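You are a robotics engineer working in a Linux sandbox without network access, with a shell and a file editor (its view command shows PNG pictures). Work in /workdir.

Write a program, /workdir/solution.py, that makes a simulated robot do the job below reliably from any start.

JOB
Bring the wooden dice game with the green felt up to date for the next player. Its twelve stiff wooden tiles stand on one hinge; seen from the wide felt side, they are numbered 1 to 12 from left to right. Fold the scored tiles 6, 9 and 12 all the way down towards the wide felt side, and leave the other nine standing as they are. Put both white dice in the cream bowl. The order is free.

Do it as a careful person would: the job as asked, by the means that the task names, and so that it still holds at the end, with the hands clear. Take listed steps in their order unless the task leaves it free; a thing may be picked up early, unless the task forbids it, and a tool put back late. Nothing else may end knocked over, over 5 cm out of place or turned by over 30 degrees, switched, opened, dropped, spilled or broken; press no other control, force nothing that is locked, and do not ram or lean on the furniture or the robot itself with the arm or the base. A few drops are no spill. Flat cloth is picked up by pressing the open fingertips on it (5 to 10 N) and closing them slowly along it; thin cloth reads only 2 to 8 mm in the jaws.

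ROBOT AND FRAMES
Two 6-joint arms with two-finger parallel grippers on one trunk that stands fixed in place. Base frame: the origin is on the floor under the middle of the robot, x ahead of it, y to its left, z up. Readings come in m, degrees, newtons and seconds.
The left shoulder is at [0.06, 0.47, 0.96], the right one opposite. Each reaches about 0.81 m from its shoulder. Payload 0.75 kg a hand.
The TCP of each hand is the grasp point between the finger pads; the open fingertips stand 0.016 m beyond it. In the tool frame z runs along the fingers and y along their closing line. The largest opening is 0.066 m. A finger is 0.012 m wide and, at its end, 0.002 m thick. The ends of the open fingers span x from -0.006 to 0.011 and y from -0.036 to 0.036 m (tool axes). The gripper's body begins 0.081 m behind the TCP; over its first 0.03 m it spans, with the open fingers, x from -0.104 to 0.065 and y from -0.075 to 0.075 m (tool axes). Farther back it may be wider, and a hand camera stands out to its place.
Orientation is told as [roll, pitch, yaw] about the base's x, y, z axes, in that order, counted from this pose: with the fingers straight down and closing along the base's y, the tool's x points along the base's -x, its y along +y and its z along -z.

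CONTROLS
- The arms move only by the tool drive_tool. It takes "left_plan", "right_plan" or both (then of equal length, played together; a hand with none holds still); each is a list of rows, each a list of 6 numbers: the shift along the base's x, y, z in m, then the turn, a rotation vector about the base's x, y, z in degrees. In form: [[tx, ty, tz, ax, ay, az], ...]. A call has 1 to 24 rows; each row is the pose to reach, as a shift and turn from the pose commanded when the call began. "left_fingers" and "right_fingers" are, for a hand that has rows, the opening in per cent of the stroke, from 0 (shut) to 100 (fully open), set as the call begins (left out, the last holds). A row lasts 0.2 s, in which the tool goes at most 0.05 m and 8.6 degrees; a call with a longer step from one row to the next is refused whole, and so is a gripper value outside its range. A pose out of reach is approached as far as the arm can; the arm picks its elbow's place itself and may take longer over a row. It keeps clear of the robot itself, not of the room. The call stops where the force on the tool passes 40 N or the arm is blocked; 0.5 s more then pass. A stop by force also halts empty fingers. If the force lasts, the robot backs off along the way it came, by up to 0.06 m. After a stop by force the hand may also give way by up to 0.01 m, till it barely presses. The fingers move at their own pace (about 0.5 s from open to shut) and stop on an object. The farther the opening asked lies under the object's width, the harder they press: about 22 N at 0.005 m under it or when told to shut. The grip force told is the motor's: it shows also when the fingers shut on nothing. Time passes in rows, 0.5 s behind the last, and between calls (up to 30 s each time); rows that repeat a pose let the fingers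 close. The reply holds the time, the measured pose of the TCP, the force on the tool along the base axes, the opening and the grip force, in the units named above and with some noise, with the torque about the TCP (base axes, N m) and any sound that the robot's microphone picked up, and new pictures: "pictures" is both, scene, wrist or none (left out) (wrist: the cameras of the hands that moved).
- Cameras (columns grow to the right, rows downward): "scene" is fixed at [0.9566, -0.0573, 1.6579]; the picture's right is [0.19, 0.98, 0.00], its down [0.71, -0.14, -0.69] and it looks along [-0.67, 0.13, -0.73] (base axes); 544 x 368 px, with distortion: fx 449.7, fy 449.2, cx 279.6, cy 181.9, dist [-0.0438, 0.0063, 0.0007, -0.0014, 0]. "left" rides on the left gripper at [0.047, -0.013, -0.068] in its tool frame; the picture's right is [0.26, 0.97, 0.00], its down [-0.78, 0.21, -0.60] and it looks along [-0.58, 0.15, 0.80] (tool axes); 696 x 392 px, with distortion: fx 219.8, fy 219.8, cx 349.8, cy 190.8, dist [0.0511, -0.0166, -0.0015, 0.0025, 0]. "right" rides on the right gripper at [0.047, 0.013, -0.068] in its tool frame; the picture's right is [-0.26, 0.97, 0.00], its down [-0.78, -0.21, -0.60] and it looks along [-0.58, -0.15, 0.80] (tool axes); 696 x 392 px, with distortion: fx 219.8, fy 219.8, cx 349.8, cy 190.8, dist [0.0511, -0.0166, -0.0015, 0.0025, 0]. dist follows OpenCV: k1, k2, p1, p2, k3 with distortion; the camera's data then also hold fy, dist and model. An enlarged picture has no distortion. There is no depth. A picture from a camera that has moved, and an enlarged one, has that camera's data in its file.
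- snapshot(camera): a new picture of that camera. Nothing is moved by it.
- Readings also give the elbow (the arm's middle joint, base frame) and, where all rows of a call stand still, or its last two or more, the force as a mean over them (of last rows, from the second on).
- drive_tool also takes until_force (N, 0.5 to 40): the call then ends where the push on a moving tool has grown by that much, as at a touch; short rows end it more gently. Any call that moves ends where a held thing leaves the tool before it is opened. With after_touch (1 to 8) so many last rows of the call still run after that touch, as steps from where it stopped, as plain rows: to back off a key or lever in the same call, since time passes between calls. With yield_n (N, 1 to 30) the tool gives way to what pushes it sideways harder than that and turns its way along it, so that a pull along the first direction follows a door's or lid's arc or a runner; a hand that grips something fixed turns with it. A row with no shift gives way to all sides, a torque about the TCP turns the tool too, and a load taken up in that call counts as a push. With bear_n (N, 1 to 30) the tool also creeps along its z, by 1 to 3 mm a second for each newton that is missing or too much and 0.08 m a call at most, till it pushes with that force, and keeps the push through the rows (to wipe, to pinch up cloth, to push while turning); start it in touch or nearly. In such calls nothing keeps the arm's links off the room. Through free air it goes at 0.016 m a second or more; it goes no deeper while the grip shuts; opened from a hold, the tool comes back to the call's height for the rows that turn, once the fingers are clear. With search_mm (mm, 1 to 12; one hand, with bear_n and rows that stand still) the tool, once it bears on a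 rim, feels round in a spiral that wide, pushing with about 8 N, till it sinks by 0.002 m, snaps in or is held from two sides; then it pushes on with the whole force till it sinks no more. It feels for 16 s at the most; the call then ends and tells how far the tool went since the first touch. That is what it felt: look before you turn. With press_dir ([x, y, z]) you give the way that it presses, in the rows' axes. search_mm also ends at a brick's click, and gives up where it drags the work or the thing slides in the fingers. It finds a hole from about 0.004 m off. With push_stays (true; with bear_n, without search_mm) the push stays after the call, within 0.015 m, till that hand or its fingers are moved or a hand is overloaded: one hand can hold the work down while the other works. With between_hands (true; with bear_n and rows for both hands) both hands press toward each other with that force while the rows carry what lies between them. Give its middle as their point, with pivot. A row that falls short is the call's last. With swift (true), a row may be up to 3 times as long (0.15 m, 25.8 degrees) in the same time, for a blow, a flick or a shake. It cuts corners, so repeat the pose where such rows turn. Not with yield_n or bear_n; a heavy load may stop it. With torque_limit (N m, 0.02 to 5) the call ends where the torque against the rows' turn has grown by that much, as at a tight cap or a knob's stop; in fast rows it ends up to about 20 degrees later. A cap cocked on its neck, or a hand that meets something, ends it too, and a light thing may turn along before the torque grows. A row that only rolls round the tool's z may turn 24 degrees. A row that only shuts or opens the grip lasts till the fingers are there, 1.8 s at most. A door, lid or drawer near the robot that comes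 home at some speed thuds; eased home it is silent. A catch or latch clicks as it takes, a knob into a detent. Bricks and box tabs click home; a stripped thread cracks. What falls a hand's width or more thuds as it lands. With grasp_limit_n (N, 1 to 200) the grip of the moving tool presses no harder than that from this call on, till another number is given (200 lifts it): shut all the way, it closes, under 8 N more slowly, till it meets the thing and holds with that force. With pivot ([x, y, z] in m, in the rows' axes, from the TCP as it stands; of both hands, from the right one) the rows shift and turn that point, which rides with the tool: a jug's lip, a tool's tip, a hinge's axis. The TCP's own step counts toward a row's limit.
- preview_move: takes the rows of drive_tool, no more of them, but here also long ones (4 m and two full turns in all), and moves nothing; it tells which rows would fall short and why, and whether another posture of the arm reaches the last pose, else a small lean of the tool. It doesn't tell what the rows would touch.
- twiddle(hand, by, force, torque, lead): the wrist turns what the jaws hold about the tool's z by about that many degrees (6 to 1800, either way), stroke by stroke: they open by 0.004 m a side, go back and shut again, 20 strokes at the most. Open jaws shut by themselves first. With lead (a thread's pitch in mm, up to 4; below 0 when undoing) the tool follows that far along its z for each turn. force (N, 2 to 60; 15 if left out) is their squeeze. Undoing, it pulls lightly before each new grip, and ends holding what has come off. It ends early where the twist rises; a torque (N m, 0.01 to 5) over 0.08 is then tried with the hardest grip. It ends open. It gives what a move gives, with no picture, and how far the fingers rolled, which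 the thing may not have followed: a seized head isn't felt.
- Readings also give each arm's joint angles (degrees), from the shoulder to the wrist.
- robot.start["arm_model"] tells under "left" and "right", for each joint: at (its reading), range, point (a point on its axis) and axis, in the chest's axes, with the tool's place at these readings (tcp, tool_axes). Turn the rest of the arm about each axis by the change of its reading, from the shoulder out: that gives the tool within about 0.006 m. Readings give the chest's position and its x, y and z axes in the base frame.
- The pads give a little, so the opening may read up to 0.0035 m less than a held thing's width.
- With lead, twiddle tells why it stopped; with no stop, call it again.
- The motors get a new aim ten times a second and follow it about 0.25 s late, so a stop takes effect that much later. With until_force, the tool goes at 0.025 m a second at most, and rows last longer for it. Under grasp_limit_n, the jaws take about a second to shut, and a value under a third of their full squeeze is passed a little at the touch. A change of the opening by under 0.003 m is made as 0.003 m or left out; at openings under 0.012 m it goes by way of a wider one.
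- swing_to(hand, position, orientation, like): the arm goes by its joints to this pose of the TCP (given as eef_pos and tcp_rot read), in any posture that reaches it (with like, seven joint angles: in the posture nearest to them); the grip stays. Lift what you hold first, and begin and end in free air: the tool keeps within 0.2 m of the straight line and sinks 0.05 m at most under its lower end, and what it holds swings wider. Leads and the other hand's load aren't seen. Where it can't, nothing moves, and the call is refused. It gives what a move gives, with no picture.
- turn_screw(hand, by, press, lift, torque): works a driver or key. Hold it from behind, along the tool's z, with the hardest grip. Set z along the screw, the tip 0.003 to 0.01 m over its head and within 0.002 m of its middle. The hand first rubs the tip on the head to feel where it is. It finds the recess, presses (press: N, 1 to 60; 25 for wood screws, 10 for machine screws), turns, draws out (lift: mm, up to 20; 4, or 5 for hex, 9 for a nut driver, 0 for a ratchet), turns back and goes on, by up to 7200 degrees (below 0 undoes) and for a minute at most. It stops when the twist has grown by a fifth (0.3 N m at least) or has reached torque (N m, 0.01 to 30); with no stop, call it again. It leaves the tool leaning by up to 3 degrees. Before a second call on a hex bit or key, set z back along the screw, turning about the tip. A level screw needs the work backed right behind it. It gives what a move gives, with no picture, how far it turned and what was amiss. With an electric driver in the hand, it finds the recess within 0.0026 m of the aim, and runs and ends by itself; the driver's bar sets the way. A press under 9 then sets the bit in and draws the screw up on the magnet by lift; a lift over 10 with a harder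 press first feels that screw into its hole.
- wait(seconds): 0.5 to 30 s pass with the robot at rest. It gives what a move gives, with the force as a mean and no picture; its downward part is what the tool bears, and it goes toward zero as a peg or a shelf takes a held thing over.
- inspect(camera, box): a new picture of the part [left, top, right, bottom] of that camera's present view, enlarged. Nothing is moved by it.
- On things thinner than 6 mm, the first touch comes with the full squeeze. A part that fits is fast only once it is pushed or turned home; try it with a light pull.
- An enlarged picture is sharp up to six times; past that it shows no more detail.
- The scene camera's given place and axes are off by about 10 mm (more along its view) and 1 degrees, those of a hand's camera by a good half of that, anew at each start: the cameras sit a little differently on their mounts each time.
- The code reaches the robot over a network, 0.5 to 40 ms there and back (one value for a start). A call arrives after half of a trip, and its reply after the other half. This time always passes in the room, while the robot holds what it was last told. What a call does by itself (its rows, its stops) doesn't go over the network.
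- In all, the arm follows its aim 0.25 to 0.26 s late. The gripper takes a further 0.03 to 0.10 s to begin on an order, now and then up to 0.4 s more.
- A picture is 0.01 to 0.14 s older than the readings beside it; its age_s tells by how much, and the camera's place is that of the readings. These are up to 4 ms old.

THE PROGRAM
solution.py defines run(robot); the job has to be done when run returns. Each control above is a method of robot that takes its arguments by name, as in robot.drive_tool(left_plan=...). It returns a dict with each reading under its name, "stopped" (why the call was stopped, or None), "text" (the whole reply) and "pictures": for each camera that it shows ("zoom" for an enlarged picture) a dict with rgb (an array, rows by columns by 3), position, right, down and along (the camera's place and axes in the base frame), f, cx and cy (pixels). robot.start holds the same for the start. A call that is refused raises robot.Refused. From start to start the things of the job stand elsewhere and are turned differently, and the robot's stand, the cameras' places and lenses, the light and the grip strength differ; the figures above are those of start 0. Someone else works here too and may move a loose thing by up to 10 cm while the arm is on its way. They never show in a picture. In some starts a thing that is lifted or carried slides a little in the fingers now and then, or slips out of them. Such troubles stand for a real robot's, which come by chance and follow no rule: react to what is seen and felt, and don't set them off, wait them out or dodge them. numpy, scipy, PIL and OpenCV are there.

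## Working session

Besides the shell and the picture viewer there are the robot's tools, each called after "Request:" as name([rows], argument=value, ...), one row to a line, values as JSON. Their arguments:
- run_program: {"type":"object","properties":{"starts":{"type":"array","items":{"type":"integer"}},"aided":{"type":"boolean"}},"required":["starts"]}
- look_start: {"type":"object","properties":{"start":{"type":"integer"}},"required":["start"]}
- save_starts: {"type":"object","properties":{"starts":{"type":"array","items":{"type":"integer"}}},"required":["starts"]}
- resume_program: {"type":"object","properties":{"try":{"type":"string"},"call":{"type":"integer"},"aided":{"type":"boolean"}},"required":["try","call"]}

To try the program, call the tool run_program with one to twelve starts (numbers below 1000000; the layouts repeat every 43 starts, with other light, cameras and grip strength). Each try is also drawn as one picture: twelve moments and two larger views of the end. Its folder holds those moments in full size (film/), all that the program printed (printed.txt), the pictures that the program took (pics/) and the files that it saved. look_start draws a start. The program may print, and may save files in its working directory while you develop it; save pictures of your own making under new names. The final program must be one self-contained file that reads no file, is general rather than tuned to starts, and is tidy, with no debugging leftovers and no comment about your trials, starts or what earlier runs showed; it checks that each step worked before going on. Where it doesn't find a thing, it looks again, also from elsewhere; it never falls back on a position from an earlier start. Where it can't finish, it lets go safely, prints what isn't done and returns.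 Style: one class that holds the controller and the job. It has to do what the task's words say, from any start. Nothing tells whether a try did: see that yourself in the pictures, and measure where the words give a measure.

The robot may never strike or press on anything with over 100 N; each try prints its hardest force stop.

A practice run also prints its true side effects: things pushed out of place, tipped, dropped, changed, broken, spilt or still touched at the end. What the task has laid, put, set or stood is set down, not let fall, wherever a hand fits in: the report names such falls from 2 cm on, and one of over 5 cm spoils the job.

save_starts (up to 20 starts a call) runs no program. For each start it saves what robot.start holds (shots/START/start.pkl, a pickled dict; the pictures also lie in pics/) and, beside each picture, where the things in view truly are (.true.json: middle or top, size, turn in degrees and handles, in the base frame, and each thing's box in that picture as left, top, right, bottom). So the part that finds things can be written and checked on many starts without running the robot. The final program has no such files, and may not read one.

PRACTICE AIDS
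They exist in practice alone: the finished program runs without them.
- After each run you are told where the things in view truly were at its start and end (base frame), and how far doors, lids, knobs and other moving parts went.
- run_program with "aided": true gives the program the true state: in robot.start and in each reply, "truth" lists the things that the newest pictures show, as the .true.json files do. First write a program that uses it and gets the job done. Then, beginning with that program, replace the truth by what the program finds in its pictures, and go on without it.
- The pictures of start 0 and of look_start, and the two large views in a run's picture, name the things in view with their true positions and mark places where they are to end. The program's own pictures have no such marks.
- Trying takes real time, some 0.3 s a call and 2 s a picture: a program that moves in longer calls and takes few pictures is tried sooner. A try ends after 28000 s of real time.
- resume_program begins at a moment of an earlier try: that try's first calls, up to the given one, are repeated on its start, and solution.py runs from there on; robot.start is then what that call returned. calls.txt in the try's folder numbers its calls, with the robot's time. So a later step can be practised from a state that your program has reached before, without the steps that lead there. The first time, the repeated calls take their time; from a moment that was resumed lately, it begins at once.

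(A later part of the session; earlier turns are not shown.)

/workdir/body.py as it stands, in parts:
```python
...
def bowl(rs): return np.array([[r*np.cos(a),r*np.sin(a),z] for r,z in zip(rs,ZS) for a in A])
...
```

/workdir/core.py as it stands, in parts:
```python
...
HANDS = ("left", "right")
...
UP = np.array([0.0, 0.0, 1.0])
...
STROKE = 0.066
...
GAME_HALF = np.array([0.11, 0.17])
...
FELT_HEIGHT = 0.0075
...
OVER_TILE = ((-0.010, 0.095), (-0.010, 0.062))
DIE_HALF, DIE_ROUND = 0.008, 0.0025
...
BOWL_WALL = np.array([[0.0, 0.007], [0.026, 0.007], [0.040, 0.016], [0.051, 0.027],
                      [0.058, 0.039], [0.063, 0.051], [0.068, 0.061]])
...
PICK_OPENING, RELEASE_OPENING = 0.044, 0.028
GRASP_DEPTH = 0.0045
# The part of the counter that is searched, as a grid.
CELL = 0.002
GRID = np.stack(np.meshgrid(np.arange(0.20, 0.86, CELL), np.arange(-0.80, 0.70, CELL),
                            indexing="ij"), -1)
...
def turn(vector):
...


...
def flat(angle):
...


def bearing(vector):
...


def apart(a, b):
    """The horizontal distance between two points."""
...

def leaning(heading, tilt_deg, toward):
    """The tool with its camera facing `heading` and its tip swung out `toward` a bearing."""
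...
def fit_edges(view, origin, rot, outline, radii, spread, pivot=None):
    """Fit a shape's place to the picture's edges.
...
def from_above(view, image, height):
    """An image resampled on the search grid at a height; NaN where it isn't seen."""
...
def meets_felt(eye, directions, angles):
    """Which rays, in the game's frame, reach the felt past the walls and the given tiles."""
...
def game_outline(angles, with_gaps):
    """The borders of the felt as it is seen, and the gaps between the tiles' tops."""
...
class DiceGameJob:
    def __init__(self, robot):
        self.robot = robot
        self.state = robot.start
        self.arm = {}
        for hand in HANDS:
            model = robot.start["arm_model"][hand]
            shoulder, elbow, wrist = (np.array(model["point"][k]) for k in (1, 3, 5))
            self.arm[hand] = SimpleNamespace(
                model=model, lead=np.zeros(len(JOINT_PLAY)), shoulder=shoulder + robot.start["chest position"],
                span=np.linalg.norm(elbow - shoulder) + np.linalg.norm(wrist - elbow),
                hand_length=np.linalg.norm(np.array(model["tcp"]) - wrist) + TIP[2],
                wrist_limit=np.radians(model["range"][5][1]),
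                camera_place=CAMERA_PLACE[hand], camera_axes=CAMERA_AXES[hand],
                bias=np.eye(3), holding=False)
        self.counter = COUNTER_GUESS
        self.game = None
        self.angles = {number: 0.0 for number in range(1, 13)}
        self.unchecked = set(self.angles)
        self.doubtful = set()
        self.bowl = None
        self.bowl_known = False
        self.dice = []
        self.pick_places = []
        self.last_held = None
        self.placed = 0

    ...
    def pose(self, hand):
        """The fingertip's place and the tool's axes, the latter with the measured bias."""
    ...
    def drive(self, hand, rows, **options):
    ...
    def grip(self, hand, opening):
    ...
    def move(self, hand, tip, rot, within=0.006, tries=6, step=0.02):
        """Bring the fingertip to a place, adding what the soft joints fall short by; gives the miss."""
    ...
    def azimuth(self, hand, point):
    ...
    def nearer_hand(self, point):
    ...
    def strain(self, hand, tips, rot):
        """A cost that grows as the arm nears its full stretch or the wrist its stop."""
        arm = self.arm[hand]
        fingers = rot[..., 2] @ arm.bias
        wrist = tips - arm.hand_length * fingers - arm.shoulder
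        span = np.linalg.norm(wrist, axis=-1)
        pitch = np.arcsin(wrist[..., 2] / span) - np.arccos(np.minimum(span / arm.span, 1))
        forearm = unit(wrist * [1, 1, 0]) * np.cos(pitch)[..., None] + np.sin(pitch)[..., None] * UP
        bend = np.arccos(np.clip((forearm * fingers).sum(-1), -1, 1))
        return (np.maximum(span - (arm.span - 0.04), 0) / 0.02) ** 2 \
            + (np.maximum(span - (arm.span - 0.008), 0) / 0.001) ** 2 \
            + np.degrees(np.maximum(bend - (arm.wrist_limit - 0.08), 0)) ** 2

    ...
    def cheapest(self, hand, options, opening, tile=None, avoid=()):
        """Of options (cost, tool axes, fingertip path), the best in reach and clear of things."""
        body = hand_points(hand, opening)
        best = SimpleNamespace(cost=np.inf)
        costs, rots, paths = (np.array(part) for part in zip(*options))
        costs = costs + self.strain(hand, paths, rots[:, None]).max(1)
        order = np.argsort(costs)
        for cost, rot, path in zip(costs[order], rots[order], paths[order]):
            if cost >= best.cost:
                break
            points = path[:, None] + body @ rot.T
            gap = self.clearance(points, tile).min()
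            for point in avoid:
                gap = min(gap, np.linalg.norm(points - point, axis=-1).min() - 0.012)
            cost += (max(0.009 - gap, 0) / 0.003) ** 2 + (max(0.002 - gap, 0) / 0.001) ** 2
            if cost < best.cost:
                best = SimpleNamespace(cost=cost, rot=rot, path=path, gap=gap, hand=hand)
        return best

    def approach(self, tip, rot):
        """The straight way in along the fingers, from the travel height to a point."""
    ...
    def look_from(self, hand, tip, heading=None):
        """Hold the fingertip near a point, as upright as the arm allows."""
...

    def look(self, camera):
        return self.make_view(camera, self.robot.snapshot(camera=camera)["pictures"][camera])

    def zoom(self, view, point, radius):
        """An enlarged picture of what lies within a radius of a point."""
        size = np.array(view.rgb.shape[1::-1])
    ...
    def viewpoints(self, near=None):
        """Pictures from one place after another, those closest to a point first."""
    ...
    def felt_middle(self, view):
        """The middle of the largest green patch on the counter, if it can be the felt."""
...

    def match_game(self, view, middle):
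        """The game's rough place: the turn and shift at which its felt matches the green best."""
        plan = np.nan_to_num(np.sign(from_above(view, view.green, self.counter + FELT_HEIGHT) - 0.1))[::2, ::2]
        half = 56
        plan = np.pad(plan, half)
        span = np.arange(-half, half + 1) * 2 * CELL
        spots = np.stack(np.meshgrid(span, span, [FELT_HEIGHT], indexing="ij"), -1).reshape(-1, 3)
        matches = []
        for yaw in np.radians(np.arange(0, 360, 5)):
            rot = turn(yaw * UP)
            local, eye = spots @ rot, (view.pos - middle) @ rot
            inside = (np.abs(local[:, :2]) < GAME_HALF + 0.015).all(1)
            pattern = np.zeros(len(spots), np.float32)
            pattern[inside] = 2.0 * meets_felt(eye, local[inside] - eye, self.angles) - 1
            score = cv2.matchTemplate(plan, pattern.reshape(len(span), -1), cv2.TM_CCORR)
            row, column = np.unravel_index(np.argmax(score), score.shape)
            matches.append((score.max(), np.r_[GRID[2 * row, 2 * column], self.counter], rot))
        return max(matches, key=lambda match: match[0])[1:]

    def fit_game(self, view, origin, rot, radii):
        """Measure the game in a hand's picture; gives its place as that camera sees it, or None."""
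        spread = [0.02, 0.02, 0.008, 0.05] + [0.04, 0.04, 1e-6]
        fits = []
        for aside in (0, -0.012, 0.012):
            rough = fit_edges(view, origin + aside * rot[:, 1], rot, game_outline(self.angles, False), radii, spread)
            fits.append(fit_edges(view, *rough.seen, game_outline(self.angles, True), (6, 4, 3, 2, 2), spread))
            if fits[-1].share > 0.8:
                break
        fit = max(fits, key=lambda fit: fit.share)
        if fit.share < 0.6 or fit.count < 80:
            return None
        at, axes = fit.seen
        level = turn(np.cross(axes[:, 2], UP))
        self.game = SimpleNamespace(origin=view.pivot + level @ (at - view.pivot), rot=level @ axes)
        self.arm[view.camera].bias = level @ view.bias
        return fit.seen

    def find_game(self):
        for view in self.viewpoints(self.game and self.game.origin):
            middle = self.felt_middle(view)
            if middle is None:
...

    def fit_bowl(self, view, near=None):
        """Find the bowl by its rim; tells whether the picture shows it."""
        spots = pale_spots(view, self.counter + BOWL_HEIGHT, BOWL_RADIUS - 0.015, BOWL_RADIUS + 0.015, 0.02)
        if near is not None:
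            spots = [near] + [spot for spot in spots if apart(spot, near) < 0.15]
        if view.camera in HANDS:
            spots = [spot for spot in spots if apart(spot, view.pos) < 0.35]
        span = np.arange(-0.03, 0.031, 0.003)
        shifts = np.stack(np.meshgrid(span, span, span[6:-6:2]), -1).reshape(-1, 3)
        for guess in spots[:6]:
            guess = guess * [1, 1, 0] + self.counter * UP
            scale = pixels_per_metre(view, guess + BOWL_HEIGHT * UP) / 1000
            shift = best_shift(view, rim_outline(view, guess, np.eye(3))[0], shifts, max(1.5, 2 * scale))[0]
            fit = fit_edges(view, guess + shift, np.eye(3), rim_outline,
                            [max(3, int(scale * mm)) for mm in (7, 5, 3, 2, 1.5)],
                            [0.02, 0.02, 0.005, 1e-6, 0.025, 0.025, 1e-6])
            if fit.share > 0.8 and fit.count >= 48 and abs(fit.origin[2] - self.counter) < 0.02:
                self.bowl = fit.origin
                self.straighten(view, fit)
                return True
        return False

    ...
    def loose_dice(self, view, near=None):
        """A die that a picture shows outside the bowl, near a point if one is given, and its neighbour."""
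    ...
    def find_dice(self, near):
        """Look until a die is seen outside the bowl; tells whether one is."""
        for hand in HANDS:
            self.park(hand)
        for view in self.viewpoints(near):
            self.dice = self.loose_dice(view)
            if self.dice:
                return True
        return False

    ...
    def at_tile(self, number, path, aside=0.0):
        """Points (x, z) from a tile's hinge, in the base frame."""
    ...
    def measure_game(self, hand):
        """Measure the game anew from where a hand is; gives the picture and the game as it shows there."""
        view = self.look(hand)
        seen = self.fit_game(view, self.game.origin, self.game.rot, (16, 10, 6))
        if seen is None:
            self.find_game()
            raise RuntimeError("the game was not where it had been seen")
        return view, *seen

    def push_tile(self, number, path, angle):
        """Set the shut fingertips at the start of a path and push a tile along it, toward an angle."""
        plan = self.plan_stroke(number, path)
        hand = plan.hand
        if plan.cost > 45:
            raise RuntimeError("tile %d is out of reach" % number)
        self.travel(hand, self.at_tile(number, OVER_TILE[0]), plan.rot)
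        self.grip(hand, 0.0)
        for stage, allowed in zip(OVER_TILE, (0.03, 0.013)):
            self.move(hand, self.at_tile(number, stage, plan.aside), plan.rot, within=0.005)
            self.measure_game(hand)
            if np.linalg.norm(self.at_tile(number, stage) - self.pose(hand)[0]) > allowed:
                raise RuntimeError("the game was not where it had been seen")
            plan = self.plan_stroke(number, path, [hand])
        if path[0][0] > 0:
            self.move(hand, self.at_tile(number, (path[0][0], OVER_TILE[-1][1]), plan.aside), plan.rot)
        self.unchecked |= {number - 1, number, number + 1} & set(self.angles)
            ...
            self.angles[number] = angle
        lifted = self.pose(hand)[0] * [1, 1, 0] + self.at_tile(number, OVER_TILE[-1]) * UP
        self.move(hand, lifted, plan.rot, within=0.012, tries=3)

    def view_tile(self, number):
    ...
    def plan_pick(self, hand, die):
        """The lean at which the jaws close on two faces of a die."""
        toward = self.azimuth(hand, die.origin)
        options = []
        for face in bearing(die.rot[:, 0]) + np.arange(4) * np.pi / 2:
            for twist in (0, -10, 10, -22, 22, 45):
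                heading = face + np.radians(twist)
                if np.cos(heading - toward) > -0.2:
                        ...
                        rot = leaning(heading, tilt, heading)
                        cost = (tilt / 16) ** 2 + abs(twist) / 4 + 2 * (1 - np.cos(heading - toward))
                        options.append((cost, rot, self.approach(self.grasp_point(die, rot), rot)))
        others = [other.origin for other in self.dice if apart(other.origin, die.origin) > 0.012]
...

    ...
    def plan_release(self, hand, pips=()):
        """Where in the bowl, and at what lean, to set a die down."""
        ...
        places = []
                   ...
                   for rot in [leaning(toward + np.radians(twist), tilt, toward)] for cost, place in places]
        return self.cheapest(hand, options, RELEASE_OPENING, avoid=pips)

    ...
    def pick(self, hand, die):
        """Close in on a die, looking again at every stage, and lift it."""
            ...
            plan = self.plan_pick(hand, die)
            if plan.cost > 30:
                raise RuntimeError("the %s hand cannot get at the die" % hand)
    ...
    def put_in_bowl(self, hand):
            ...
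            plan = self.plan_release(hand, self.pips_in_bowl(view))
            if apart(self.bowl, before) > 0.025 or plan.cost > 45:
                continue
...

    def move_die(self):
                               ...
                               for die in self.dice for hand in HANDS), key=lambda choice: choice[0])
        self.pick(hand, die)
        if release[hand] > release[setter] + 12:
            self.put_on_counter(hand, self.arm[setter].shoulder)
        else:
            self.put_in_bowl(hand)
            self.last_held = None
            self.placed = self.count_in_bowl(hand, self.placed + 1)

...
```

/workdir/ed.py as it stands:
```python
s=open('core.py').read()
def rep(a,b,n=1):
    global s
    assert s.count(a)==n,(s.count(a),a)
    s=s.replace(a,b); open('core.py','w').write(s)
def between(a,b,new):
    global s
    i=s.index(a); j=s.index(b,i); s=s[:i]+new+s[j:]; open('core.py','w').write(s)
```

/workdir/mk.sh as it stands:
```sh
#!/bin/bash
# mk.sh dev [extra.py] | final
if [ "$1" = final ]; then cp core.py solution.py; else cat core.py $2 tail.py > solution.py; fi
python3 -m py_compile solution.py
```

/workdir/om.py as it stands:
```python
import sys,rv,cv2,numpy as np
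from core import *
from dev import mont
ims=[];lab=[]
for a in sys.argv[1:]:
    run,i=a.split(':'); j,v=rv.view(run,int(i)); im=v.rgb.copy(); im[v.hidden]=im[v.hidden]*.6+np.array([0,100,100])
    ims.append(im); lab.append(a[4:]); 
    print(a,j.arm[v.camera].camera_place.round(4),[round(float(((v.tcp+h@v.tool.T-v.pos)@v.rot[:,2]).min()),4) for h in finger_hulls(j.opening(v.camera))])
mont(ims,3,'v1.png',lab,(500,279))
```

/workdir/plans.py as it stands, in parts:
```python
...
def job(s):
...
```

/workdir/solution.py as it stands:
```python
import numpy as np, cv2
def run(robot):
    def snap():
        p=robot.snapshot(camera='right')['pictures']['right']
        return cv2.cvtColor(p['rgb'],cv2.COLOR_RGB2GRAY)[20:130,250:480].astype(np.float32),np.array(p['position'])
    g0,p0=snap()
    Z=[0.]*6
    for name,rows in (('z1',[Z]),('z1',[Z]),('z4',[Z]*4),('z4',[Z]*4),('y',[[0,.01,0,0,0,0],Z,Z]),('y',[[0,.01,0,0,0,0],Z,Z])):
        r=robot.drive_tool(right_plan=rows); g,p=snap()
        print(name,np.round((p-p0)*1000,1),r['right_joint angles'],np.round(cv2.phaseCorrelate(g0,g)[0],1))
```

```bash
cd /workdir
cat > /tmp/e.py <<'EOF'
from ed import *
rep('''    def look(self, camera):
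        return''','''    def look(self, camera):
        """A new picture. A hand first holds its pose for a row, which brings it closest to its readings."""
        if camera in HANDS:
            self.drive(camera, np.zeros((1, 6)))
        return''')
rep('''        lifted = self.pose(hand)[0] * [1, 1, 0] + self.at_tile(number, OVER_TILE[-1]) * UP
        self.move(hand, lifted, plan.rot, within=0.012, tries=3)
''','''        self.move(hand, self.at_tile(number, OVER_TILE[-1], plan.aside), plan.rot, within=0.012, tries=3)
''')
between('''    def match_game(self''','''    def fit_bowl(self''','''    def match_game(self, view, middle):
        """The game's rough place, each way round: the turn and shift at which its felt matches the green best."""
        plan = np.nan_to_num(np.sign(from_above(view, view.green, self.counter + FELT_HEIGHT) - 0.1))[::2, ::2]
        half = 56
        plan = np.pad(plan, half)
        span = np.arange(-half, half + 1) * 2 * CELL
        spots = np.stack(np.meshgrid(span, span, [FELT_HEIGHT], indexing="ij"), -1).reshape(-1, 3)
        matches = []
        for yaw in np.radians(np.arange(0, 360, 5)):
            rot = turn(yaw * UP)
            local, eye = spots @ rot, (view.pos - middle) @ rot
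            inside = (np.abs(local[:, :2]) < GAME_HALF + 0.015).all(1)
            pattern = np.zeros(len(spots), np.float32)
            pattern[inside] = 2.0 * meets_felt(eye, local[inside] - eye, self.angles) - 1
            score = cv2.matchTemplate(plan, pattern.reshape(len(span), -1), cv2.TM_CCORR)
            row, column = np.unravel_index(np.argmax(score), score.shape)
            matches.append((score.max(), np.r_[GRID[2 * row, 2 * column], self.counter], rot))
        matches = [match[1:] for match in sorted(matches, key=lambda match: -match[0])]
        return matches[0], next(match for match in matches if match[1][:, 0] @ matches[0][1][:, 0] < -0.9)

    def fit_game(self, view, guesses, radii):
        """Measure the game in a hand's picture; gives its place as that camera sees it, or None."""
        spread = [0.02, 0.02, 0.008, 0.05] + [0.04, 0.04, 1e-6]
        fits = []
        for origin, rot in guesses:
            for aside in (0, -0.012, 0.012):
                rough = fit_edges(view, origin + aside * rot[:, 1], rot, game_outline(self.angles, False), radii, spread)
                fits.append(fit_edges(view, *rough.seen, game_outline(self.angles, True), (6, 4, 3, 2, 2), spread))
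                if fits[-1].share > 0.85:
                    break
        fit = max(fits, key=lambda fit: fit.share * fit.count)
        if fit.share < (0.8 if len(guesses) > 1 else 0.65) or fit.count < 80:
            return None
        at, axes = fit.seen
        level = turn(np.cross(axes[:, 2], UP))
        self.game = SimpleNamespace(origin=view.pivot + level @ (at - view.pivot), rot=level @ axes)
        self.arm[view.camera].bias = level @ view.bias
        return fit.seen

    def find_game(self):
        for view in self.viewpoints(self.game and self.game.origin):
            middle = self.felt_middle(view)
            if middle is None:
                continue
            hand = self.nearer_hand(middle)
            self.grip(hand, STROKE)
            for back, height in ((0.10, 0.2), (0.14, 0.24)):
                self.look_from(hand, middle + [-back, 0, height], 0.0)
                view = self.look(hand)
                closer = self.felt_middle(view)
                if closer is not None:
                    middle = closer
                    if self.fit_game(view, self.match_game(view, middle), (24, 16, 10, 6)) is not None:
                        self.counter = self.game.origin[2]
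                        return
        raise RuntimeError("the game is not found")

''')
rep("self.fit_game(view, self.game.origin, self.game.rot, (16, 10, 6))","self.fit_game(view, [(self.game.origin, self.game.rot)], (16, 10, 6))")
rep('''        wrist = tips - arm.hand_length * fingers - arm.shoulder
        span = np.linalg.norm(wrist, axis=-1)
''','''        wrist = tips - arm.hand_length * fingers - arm.shoulder
        span = np.maximum(np.linalg.norm(wrist, axis=-1),
                          np.linalg.norm(tips - arm.hand_length * rot[..., 2] - arm.shoulder, axis=-1))
''')
rep("(np.maximum(span - (arm.span - 0.008), 0) / 0.001) ** 2","(np.maximum(span - (arm.span - 0.014), 0) / 0.002) ** 2")
rep('''        self.pick_places = []
''','''        self.pick_places = []
        self.missed_picks = []
''')
rep('''        toward = self.azimuth(hand, die.origin)
        options = []
''','''        toward = self.azimuth(hand, die.origin)
        missed = [heading for other, place, heading in self.missed_picks
                  if other == hand and apart(place, die.origin) < 0.05]
        options = []
''')
rep('''                        cost = (tilt / 16) ** 2 + abs(twist) / 4 + 2 * (1 - np.cos(heading - toward))
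''','''                        cost = (tilt / 16) ** 2 + abs(twist) / 4 + 2 * (1 - np.cos(heading - toward)) \\
                            + 3 * np.sum(np.cos(np.subtract(missed, heading)) > 0.8)
''')
rep('''        self.pick(hand, die)
''','''        try:
            self.pick(hand, die)
        except RuntimeError:
            self.missed_picks.append((hand, die.origin, bearing(-self.pose(hand)[1][:, 0])))
            raise
        self.missed_picks = []
''')
rep('''        for view in self.viewpoints(near):
            self.dice = self.loose_dice(view)
            if self.dice:
''','''        for view in self.viewpoints(near):
            self.dice = self.loose_dice(view)
            if self.dice and (view.camera in HANDS or len(self.missed_picks) < 2):
''')
EOF
./py /tmp/e.py; cat plans.py; grep -h "fit_game True" -B1 runs/01[12]*/trace.txt | grep game_o | sed 's/.* n //' | awk '{print $3}' | sort | uniq -c | head -30
```

```text
"""offline: planner costs on true layouts"""
import pickle,json,glob,numpy as np,sys
from core import *
class R: pass
def truth(s):
    T={}
    for f in glob.glob(f'shots/{s}/**/*.true.json',recursive=True):
        d=json.load(open(f))
        for t in (d if isinstance(d,list) else d['things']): T[(t['name'],tuple(t['centre']))]=t
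    return list(T.values())
def job(s):
    r=R(); r.start=pickle.load(open(f'shots/{s}/start.pkl','rb')); j=DiceGameJob(r)
    for t in truth(s):
        m=np.array(t['centre'])
        if t['name']=='dice game': j.game=SimpleNamespace(origin=np.r_[m[:2],.92],rot=np.eye(3))
        if t['name']=='bowl': j.bowl=np.r_[m[:2],.92]
        if t['name']=='dice': j.dice.append(SimpleNamespace(origin=m,rot=turn(np.radians(t['yaw'])*UP)))
    return j
if __name__=='__main__':
  tl=lambda p:np.degrees(np.arccos(-p.rot[2,2]))
  for s in range(30):
    j=job(s); o='%2d g%s b%s'%(s,np.round(j.game.origin[:2],2),np.round(j.bowl[:2],2))
    for n in SCORED: p=j.plan_stroke(n,FOLD_PATH); o+=' %s%.0f/%.0f'%(p.hand[0],p.cost,tl(p)); j.angles[n]=120
    o+=' |rel'
    for h in HANDS: p=j.plan_release(h); o+=' %s%.0f/%.0f/%.0f'%(h[0],min(p.cost,99),tl(p),p.gap*1000)
    for d in j.dice:
        o+=' |%s'%np.round(d.origin[:2],2)
        for h in HANDS: p=j.plan_pick(h,d); o+=' %s%.0f/%.0f'%(h[0],min(p.cost,99),p.gap*1000)
    print(o)
      1 0.71)
      1 0.75)
      3 0.80)
      1 0.82)
      2 0.83)
      2 0.84)
      2 0.85)
      5 0.87)
      3 0.88)
      6 0.89)
      4 0.90)
      9 0.91)
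      7 0.92)
      8 0.93)
      7 0.94)
      6 0.95)
      9 0.96)
     13 0.97)
      7 0.98)
     16 0.99)
      9 1.00)
```

```bash
cd /workdir && cat > plans3.py <<'EOF'
from plans import *
import core
from multiprocessing import Pool
def one(s):
    j=job(s); o='%2d b%s'%(s,np.round(j.bowl[:2],2))
    for h in HANDS:
      a=j.arm[h]
      if apart(j.bowl,a.shoulder)>.75: continue
      for pips in ((),j.bowl+np.array([[.004,.004,.02],[-.004,-.004,.02],[.004,-.004,.02]])):
        p=j.plan_release(h,pips); die=p.path[-1]-GRASP_DEPTH*p.rot[:,2]
        el=np.degrees(2*np.arccos(np.minimum(1,np.linalg.norm(p.path-a.hand_length*p.rot[:,2]-a.shoulder,axis=1)/a.span)))
        o+=' | %s c%.0f t%.0f gap%.1f fall%.0f r%.0f el%.0f'%(h[0],p.cost,np.degrees(np.arccos(-p.rot[2,2])),p.gap*1000,(die[2]-.935)*1000,apart(die,j.bowl)*1000,el.min())
    return o
if __name__=='__main__':
    for o in Pool(2).map(one,[int(x) for x in sys.argv[1:]] or range(30)): print(o)
EOF
./py plans3.py; grep -v steer runs/012_start2/trace.txt | sed -n '/>> put_in_bowl/,/count_in_bowl/p' | grep -v "rim_ou" | cut -c1-150 | head -40
```

```text
 0 b[0.55 0.05] | l c5 t24 gap8.3 fall5 r12 el24 | l c11 t20 gap2.7 fall13 r22 el29 | r c22 t44 gap2.6 fall23 r12 el24 | r c26 t36 gap5.1 fall30 r22 el24
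 1 b[ 0.47 -0.04] | l c6 t28 gap5.9 fall5 r12 el28 | l c12 t28 gap5.5 fall17 r22 el31 | r c2 t20 gap8.1 fall5 r12 el39 | r c5 t24 gap7.4 fall9 r32 el38
 2 b[ 0.58 -0.  ] | l c21 t36 gap4.0 fall23 r12 el22 | l c25 t36 gap5.1 fall30 r22 el29 | r c19 t36 gap4.0 fall23 r12 el26 | r c24 t40 gap1.4 fall23 r22 el27
 3 b[ 0.53 -0.03] | l c14 t32 gap1.6 fall13 r12 el27 | l c18 t36 gap2.0 fall17 r22 el28 | r c5 t24 gap8.3 fall5 r12 el24 | r c11 t28 gap5.5 fall17 r22 el38
 4 b[0.5  0.17] | l c1 t8 gap11.4 fall5 r12 el46 | l c3 t8 gap8.0 fall9 r22 el50
 5 b[0.58 0.17] | l c2 t20 gap8.1 fall5 r12 el37 | l c5 t12 gap5.8 fall9 r22 el26
 6 b[0.61 0.13] | l c5 t28 gap5.9 fall5 r12 el33 | l c11 t20 gap2.7 fall13 r22 el27
 7 b[0.44 0.1 ] | l c1 t8 gap11.4 fall5 r12 el47 | l c2 t4 gap5.8 fall5 r22 el41 | r c11 t36 gap4.3 fall13 r12 el26 | r c16 t32 gap1.5 fall13 r22 el23
 8 b[0.45 0.05] | l c1 t12 gap8.7 fall5 r12 el39 | l c3 t8 gap8.4 fall9 r22 el32 | r c6 t28 gap5.9 fall5 r12 el29 | r c11 t28 gap5.5 fall17 r22 el32
 9 b[0.57 0.07] | l c5 t28 gap5.9 fall5 r12 el34 | l c11 t20 gap2.7 fall13 r22 el28 | r c31 t44 gap2.1 fall30 r22 el25 | r c31 t44 gap2.1 fall30 r22 el25
10 b[ 0.42 -0.05] | l c3 t24 gap8.3 fall5 r12 el36 | l c8 t16 gap3.5 fall9 r22 el25 | r c1 t8 gap11.4 fall5 r12 el37 | r c3 t8 gap7.9 fall9 r22 el42
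11 b[0.62 0.19] | l c3 t24 gap8.3 fall5 r12 el37 | l c8 t16 gap3.5 fall9 r22 el27
12 b[0.54 0.06] | l c4 t24 gap8.3 fall5 r12 el30 | l c10 t20 gap2.7 fall13 r22 el34 | r c23 t44 gap2.6 fall23 r12 el23 | r c27 t40 gap0.5 fall23 r22 el35
13 b[0.57 0.03] | l c10 t36 gap6.8 fall13 r22 el26 | l c15 t32 gap3.8 fall17 r22 el26 | r c26 t40 gap5.7 fall30 r12 el24 | r c27 t40 gap0.5 fall23 r22 el33
14 b[0.57 0.18] | l c2 t12 gap8.7 fall5 r12 el33 | l c4 t12 gap5.8 fall9 r22 el38
15 b[0.56 0.02] | l c8 t32 gap5.4 fall9 r12 el27 | l c14 t32 gap3.8 fall17 r22 el31 | r c17 t40 gap2.1 fall17 r12 el25 | r c24 t40 gap1.4 fall23 r22 el30
16 b[0.58 0.07] | l c5 t28 gap5.9 fall5 r12 el30 | l c12 t28 gap5.5 fall17 r22 el33
17 b[0.58 0.25] | l c1 t12 gap8.7 fall5 r12 el41 | l c3 t8 gap7.4 fall9 r22 el34
18 b[ 0.55 -0.01] | l c12 t36 gap3.6 fall13 r12 el25 | l c17 t36 gap2.0 fall17 r22 el30 | r c8 t32 gap5.4 fall9 r12 el30 | r c13 t32 gap3.8 fall17 r22 el34
19 b[0.45 0.07] | l c1 t12 gap8.7 fall5 r12 el44 | l c3 t8 gap8.4 fall9 r22 el38 | r c7 t32 gap5.4 fall9 r12 el32 | r c12 t28 gap5.5 fall17 r22 el25
20 b[0.6  0.05] | l c13 t36 gap3.6 fall13 r12 el24 | l c17 t36 gap2.0 fall17 r22 el29 | r c50 t44 gap2.1 fall30 r22 el15 | r c51 t44 gap2.1 fall30 r22 el15
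21 b[0.53 0.07] | l c3 t24 gap8.3 fall5 r12 el40 | l c7 t24 gap7.2 fall9 r32 el24 | r c25 t40 gap5.7 fall30 r12 el25 | r c27 t40 gap0.5 fall23 r22 el34
22 b[0.58 0.05] | l c8 t32 gap5.4 fall9 r12 el26 | l c14 t32 gap3.8 fall17 r22 el30 | r c30 t44 gap0.5 fall23 r12 el22 | r c31 t44 gap2.1 fall30 r22 el29
23 b[0.62 0.12] | l c6 t28 gap5.9 fall5 r12 el25 | l c12 t28 gap5.5 fall17 r22 el29
24 b[0.52 0.12] | l c1 t12 gap8.7 fall5 r12 el35 | l c4 t12 gap5.8 fall9 r22 el40
25 b[0.53 0.18] | l c1 t8 gap11.4 fall5 r12 el37 | l c3 t8 gap7.8 fall9 r22 el42
26 b[ 0.57 -0.12] | r c3 t24 gap8.3 fall5 r12 el38 | r c8 t16 gap3.5 fall9 r22 el28
27 b[0.6  0.12] | l c4 t24 gap8.3 fall5 r12 el30 | l c10 t20 gap2.7 fall13 r22 el34
28 b[0.48 0.13] | l c1 t8 gap11.4 fall5 r12 el41 | l c3 t8 gap8.2 fall9 r22 el45 | r c30 t44 gap0.5 fall23 r12 el22 | r c31 t44 gap2.1 fall30 r22 el29
29 b[0.46 0.02] | l c2 t20 gap8.1 fall5 r12 el38 | l c5 t12 gap5.8 fall9 r22 el28 | r c3 t24 gap8.3 fall5 r12 el36 | r c9 t16 gap3.5 fall9 r22 el25
29/14 >> put_in_bowl left
29/14 cheapest plan(left cost 21.7 gap 3.5 tilt 44 head -42 end [0.5909, -0.0162, 0.9534])
30/14 move left [0.5307, 0.0389, 1.0379] err [-0.3, 1.8, 3.9] F [10.0, -9.0, 7.0]
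31/15 fit_bowl left True [0.5893, 0.0056, 0.9078]
32/16 pips_in_bowl []
32/16 cheapest plan(left cost 23.1 gap 2.6 tilt 44 head -41 end [0.6036, 0.0043, 0.9425])
33/16 move left [0.5344, 0.0651, 1.0379] err [-1.4, 0.1, -0.4] F [19.0, -17.0, 4.0]
34/16 move left [0.5591, 0.0434, 1.0039] err [-0.1, 0.8, -2.4] F [-18.0, 16.0, -5.0]
35/17 fit_bowl left True [0.5899, 0.0057, 0.9072]
36/17 move left [0.5937, 0.0136, 0.9563] err [-1.5, 0.4, -2.5] F [-26.0, 22.0, -6.0]
36/17 >> set_down left [0.6042, 0.0044, 0.9419]
39/17 move left [0.6042, 0.0044, 0.9419] err [0.4, 2.4, 0.9] F [4.0, -3.0, -6.0]
40/17 grip left 0.028 0.0281
41/17 move left [0.5361, 0.0658, 1.0379] err [0.5, 1.3, -2.8] F [6.0, -7.0, -5.0]
42/17 move left [0.5485, 0.0419, 1.0372] err [0.8, -1.9, 1.5] F [-21.0, 19.0, -10.0]
43/17 grip left 0.066 0.0661
44/18 fit_bowl left False [0.5899, 0.0057, 0.9072]
47/18 move left [0.5405, 0.0235, 1.0372] err [0.3, 0.4, 2.6] F [-15.0, 13.0, -5.0]
47/18 grip left 0.066 0.0661
48/19 fit_bowl left True [0.5908, 0.0157, 0.9102]
49/20 pips_in_bowl [[5, 5], [4, 9], [2, 12], [19, 3]]
49/20 count_in_bowl 1 -> 1
68/28 >> put_in_bowl left
68/28 cheapest plan(left cost 22.2 gap 3.5 tilt 44 head -41 end [0.6023, 0.0059, 0.945])
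69/28 move left [0.5342, 0.0642, 1.0379] err [-0.4, 0.6, -5.5] F [2.0, -3.0, 6.0]
70/29 fit_bowl left True [0.5909, 0.0177, 0.9083]
71/30 pips_in_bowl [[-6, 11], [-4, 14], [-3, 15], [-2, 17], [0, 20], [1, 15], [3, 10], [5, 4], [19, 0]]
71/30 cheapest plan(left cost 22.1 gap 3.5 tilt 44 head -40 end [0.6024, 0.0079, 0.943])
71/30 move left [0.5327, 0.0673, 1.0379] err [1.1, -2.5, -5.5] F [2.0, -3.0, 6.0]
72/30 move left [0.5577, 0.046, 1.0039] err [-0.8, 0.1, -0.9] F [-19.0, 15.0, -6.0]
73/31 fit_bowl left True [0.5913, 0.0166, 0.9076]
75/31 move left [0.5923, 0.0158, 0.9567] err [1.6, -0.9, -0.4] F [-26.0, 21.0, -6.0]
75/31 >> set_down left [0.6028, 0.0068, 0.9423]
78/31 move left [0.6028, 0.0068, 0.9423] err [-0.7, -0.1, -1.9] F [-23.0, 22.0, -4.0]
79/31 grip left 0.028 0.0277
80/31 move left [0.5305, 0.0674, 1.0379] err [1.1, -2.3, 1.9] F [11.0, -10.0, -2.0]
81/31 move left [0.5495, 0.0523, 1.0376] err [0.4, -0.1, 4.7] F [-4.0, 2.0, 1.0]
82/31 grip left 0.066 0.0661
83/32 fit_bowl left True [0.5806, 0.026, 0.911]
84/33 pips_in_bowl [[-10, -9], [1, 0], [2, 15], [9, 18], [3, 11], [-2, -7], [4, 6], [2, -18], [6, -11], [17, 
```

```bash
cd /workdir && cat > /tmp/e.py <<'EOF'
from ed import *
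between('''        places = []
        for radius in (0.012''','''        return self.cheapest(hand, options, RELEASE_OPENING, avoid=pips)''','''        places = []
        for radius in (0.008, 0.016, 0.024, 0.032, 0.042):
            slope = np.interp(radius + DIE_HALF / 2, *BOWL_WALL.T) - BOWL_WALL[0, 1]
            for spot in self.bowl + radius * flat(toward + np.arange(8) * np.pi / 4):
                crowding = np.mean([max(0.022 - apart(spot, pip), 0) / 0.004 for pip in pips] or [0])
                places += [((radius / 0.025) ** 2 + (fall / 0.01) ** 2 + max(fall - 0.016, 0) / 0.001 + crowding ** 2,
                            spot + (BOWL_WALL[0, 1] + DIE_HALF + fall) * UP)
                           for fall in RELEASE_HEIGHTS if fall > slope + 0.002]
        options = [(cost + (tilt / 20) ** 2 + (twist / 30) ** 2, rot, self.approach(place + GRASP_DEPTH * rot[:, 2], rot))
                   for tilt in range(0, 52, 3) for twist in (-25, 0, 25)
                   for rot in [leaning(toward + np.radians(twist), tilt, toward)] for cost, place in places]
''')
rep('''GRASP_DEPTH = 0.0045
''','''GRASP_DEPTH = 0.0045
# How far over the bowl's floor a die may be let go; the larger ones are for a bowl that is barely in reach.
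RELEASE_HEIGHTS = (0.005, 0.008, 0.012, 0.016, 0.022, 0.03, 0.04)
''')
rep("            if plan.cost > 45:\n                break","            if plan.cost > 80:\n                break")
rep("> 0.025 or plan.cost > 45:","> 0.025 or plan.cost > 80:")
EOF
./py /tmp/e.py; time ./py plans3.py 0 2 3 13 15 18 20 22 6; cat > /tmp/t.py <<'EOF'
from plans import *
import time
j=job(2); a=j.arm['left']
for d in (.70,.72,.74,.76,.78,.80):
    j.bowl=np.r_[a.shoulder[:2]+d*np.array([.8,-.6]),.92]; t=time.time()
    p=j.plan_release('left'); die=p.path[-1]-GRASP_DEPTH*p.rot[:,2]
    print(d,'c%.0f t%.0f gap%.1f fall%.0f r%.0f'%(p.cost,np.degrees(np.arccos(-p.rot[2,2])),p.gap*1000,(die[2]-.935)*1000,apart(die,j.bowl)*1000),round(time.time()-t,1))
EOF
./py /tmp/t.py
```

```text
 0 b[0.55 0.05] | l c4 t24 gap8.2 fall8 r8 el26 | l c6 t21 gap7.7 fall16 r16 el29 | r c14 t45 gap2.1 fall16 r8 el28 | r c25 t36 gap0.8 fall22 r24 el28
 2 b[ 0.58 -0.  ] | l c12 t42 gap2.5 fall12 r8 el26 | l c24 t36 gap1.4 fall22 r16 el26 | r c12 t42 gap2.5 fall12 r8 el29 | r c23 t33 gap0.4 fall16 r16 el22
 3 b[ 0.53 -0.03] | l c10 t39 gap2.6 fall8 r8 el32 | l c15 t30 gap1.4 fall16 r16 el23 | r c4 t24 gap8.2 fall8 r8 el26 | r c7 t21 gap7.7 fall16 r16 el28
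13 b[0.57 0.03] | l c7 t33 gap6.7 fall12 r8 el24 | l c11 t27 gap3.8 fall16 r16 el24 | r c15 t45 gap2.1 fall16 r8 el24 | r c26 t36 gap0.8 fall22 r24 el24
15 b[0.56 0.02] | l c6 t33 gap6.7 fall12 r8 el29 | l c10 t27 gap3.8 fall16 r16 el29 | r c11 t39 gap2.6 fall8 r8 el24 | r c20 t33 gap0.4 fall16 r16 el25
18 b[ 0.55 -0.01] | l c8 t36 gap7.2 fall16 r8 el25 | l c14 t30 gap1.4 fall16 r16 el26 | r c6 t33 gap6.7 fall12 r8 el32 | r c10 t30 gap4.7 fall16 r16 el29
20 b[0.6  0.05] | l c9 t36 gap7.2 fall16 r8 el23 | l c14 t30 gap1.4 fall16 r16 el25 | r c41 t51 gap1.2 fall30 r8 el22 | r c43 t51 gap0.4 fall30 r16 el27
22 b[0.58 0.05] | l c6 t33 gap6.7 fall12 r8 el28 | l c10 t27 gap3.8 fall16 r16 el28 | r c29 t51 gap0.6 fall22 r8 el24 | r c36 t42 gap1.7 fall30 r24 el25
 6 b[0.61 0.13] | l c4 t27 gap6.4 fall8 r8 el32 | l c6 t21 gap7.7 fall16 r16 el27
0.7 c12 t42 gap2.5 fall12 r8 1.9
0.72 c18 t45 gap2.1 fall16 r8 1.4
0.74 c36 t48 gap1.8 fall30 r16 1.1
0.76 c53 t51 gap2.6 fall40 r24 0.5
0.78 c86 t51 gap1.4 fall40 r32 0.2
0.8 c187 t51 gap-6.4 fall22 r42 0.1
real	0m26.541s
user	0m52.289s
sys	0m0.153s
```

```bash
cd /workdir && cat > /tmp/e.py <<'EOF'
from ed import *
rep("(max(0.002 - gap, 0) / 0.001) ** 2","(max(0.004 - gap, 0) / 0.0012) ** 2")
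rep('''                places += [((radius / 0.025) ** 2 + (fall / 0.01) ** 2 + max(fall - 0.016, 0) / 0.001 + crowding ** 2,
                            spot + (BOWL_WALL[0, 1] + DIE_HALF + fall) * UP)
                           for fall in RELEASE_HEIGHTS if fall > slope + 0.002]
''','''                for fall in RELEASE_HEIGHTS:
                    if fall > slope + 0.002:
                        cost = (radius / 0.025) ** 2 + (fall / 0.01) ** 2 + max(fall - 0.016, 0) / 0.001 \\
                            + crowding ** 2 * (1 if fall < 2 * DIE_HALF else 0.4)
                        places.append((cost, spot + (BOWL_WALL[0, 1] + DIE_HALF + fall) * UP))
''')
rep("            if plan.cost > 30:","            if plan.cost > 45:")
EOF
./py /tmp/e.py; time ./py plans3.py 0 2 3 13 15 18 20 22 6; ./mk.sh dev
```

```text
 0 b[0.55 0.05] | l c4 t24 gap8.2 fall8 r8 el26 | l c6 t21 gap7.7 fall16 r16 el29 | r c17 t45 gap2.1 fall16 r8 el28 | r c25 t45 gap3.7 fall22 r8 el27
 2 b[ 0.58 -0.  ] | l c14 t42 gap2.5 fall12 r8 el26 | l c24 t42 gap5.5 fall22 r8 el24 | r c13 t42 gap2.5 fall12 r8 el29 | r c22 t42 gap5.6 fall22 r8 el27
 3 b[ 0.53 -0.03] | l c10 t36 gap4.6 fall16 r8 el24 | l c19 t33 gap1.7 fall16 r8 el26 | r c4 t24 gap8.2 fall8 r8 el26 | r c6 t21 gap7.7 fall16 r16 el28
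13 b[0.57 0.03] | l c7 t33 gap6.7 fall12 r8 el24 | l c10 t27 gap3.8 fall16 r16 el24 | r c17 t45 gap2.1 fall16 r8 el24 | r c27 t45 gap3.7 fall22 r8 el23
15 b[0.56 0.02] | l c6 t33 gap6.7 fall12 r8 el29 | l c9 t27 gap3.8 fall16 r16 el29 | r c12 t39 gap2.6 fall8 r8 el24 | r c21 t36 gap1.6 fall16 r8 el25
18 b[ 0.55 -0.01] | l c8 t36 gap7.2 fall16 r8 el25 | l c16 t33 gap3.0 fall16 r16 el22 | r c6 t33 gap6.7 fall12 r8 el32 | r c9 t24 gap5.7 fall16 r16 el24
20 b[0.6  0.05] | l c9 t36 gap7.2 fall16 r8 el23 | l c18 t30 gap4.9 fall22 r16 el23 | r c46 t51 gap1.2 fall30 r8 el22 | r c49 t51 gap0.4 fall30 r16 el27
22 b[0.58 0.05] | l c6 t33 gap6.7 fall12 r8 el28 | l c9 t27 gap3.8 fall16 r16 el28 | r c34 t51 gap5.3 fall30 r8 el23 | r c39 t51 gap5.3 fall30 r8 el23
 6 b[0.61 0.13] | l c4 t27 gap6.4 fall8 r8 el32 | l c6 t21 gap7.7 fall16 r16 el27
real	0m24.866s
user	0m48.786s
sys	0m0.087s
```

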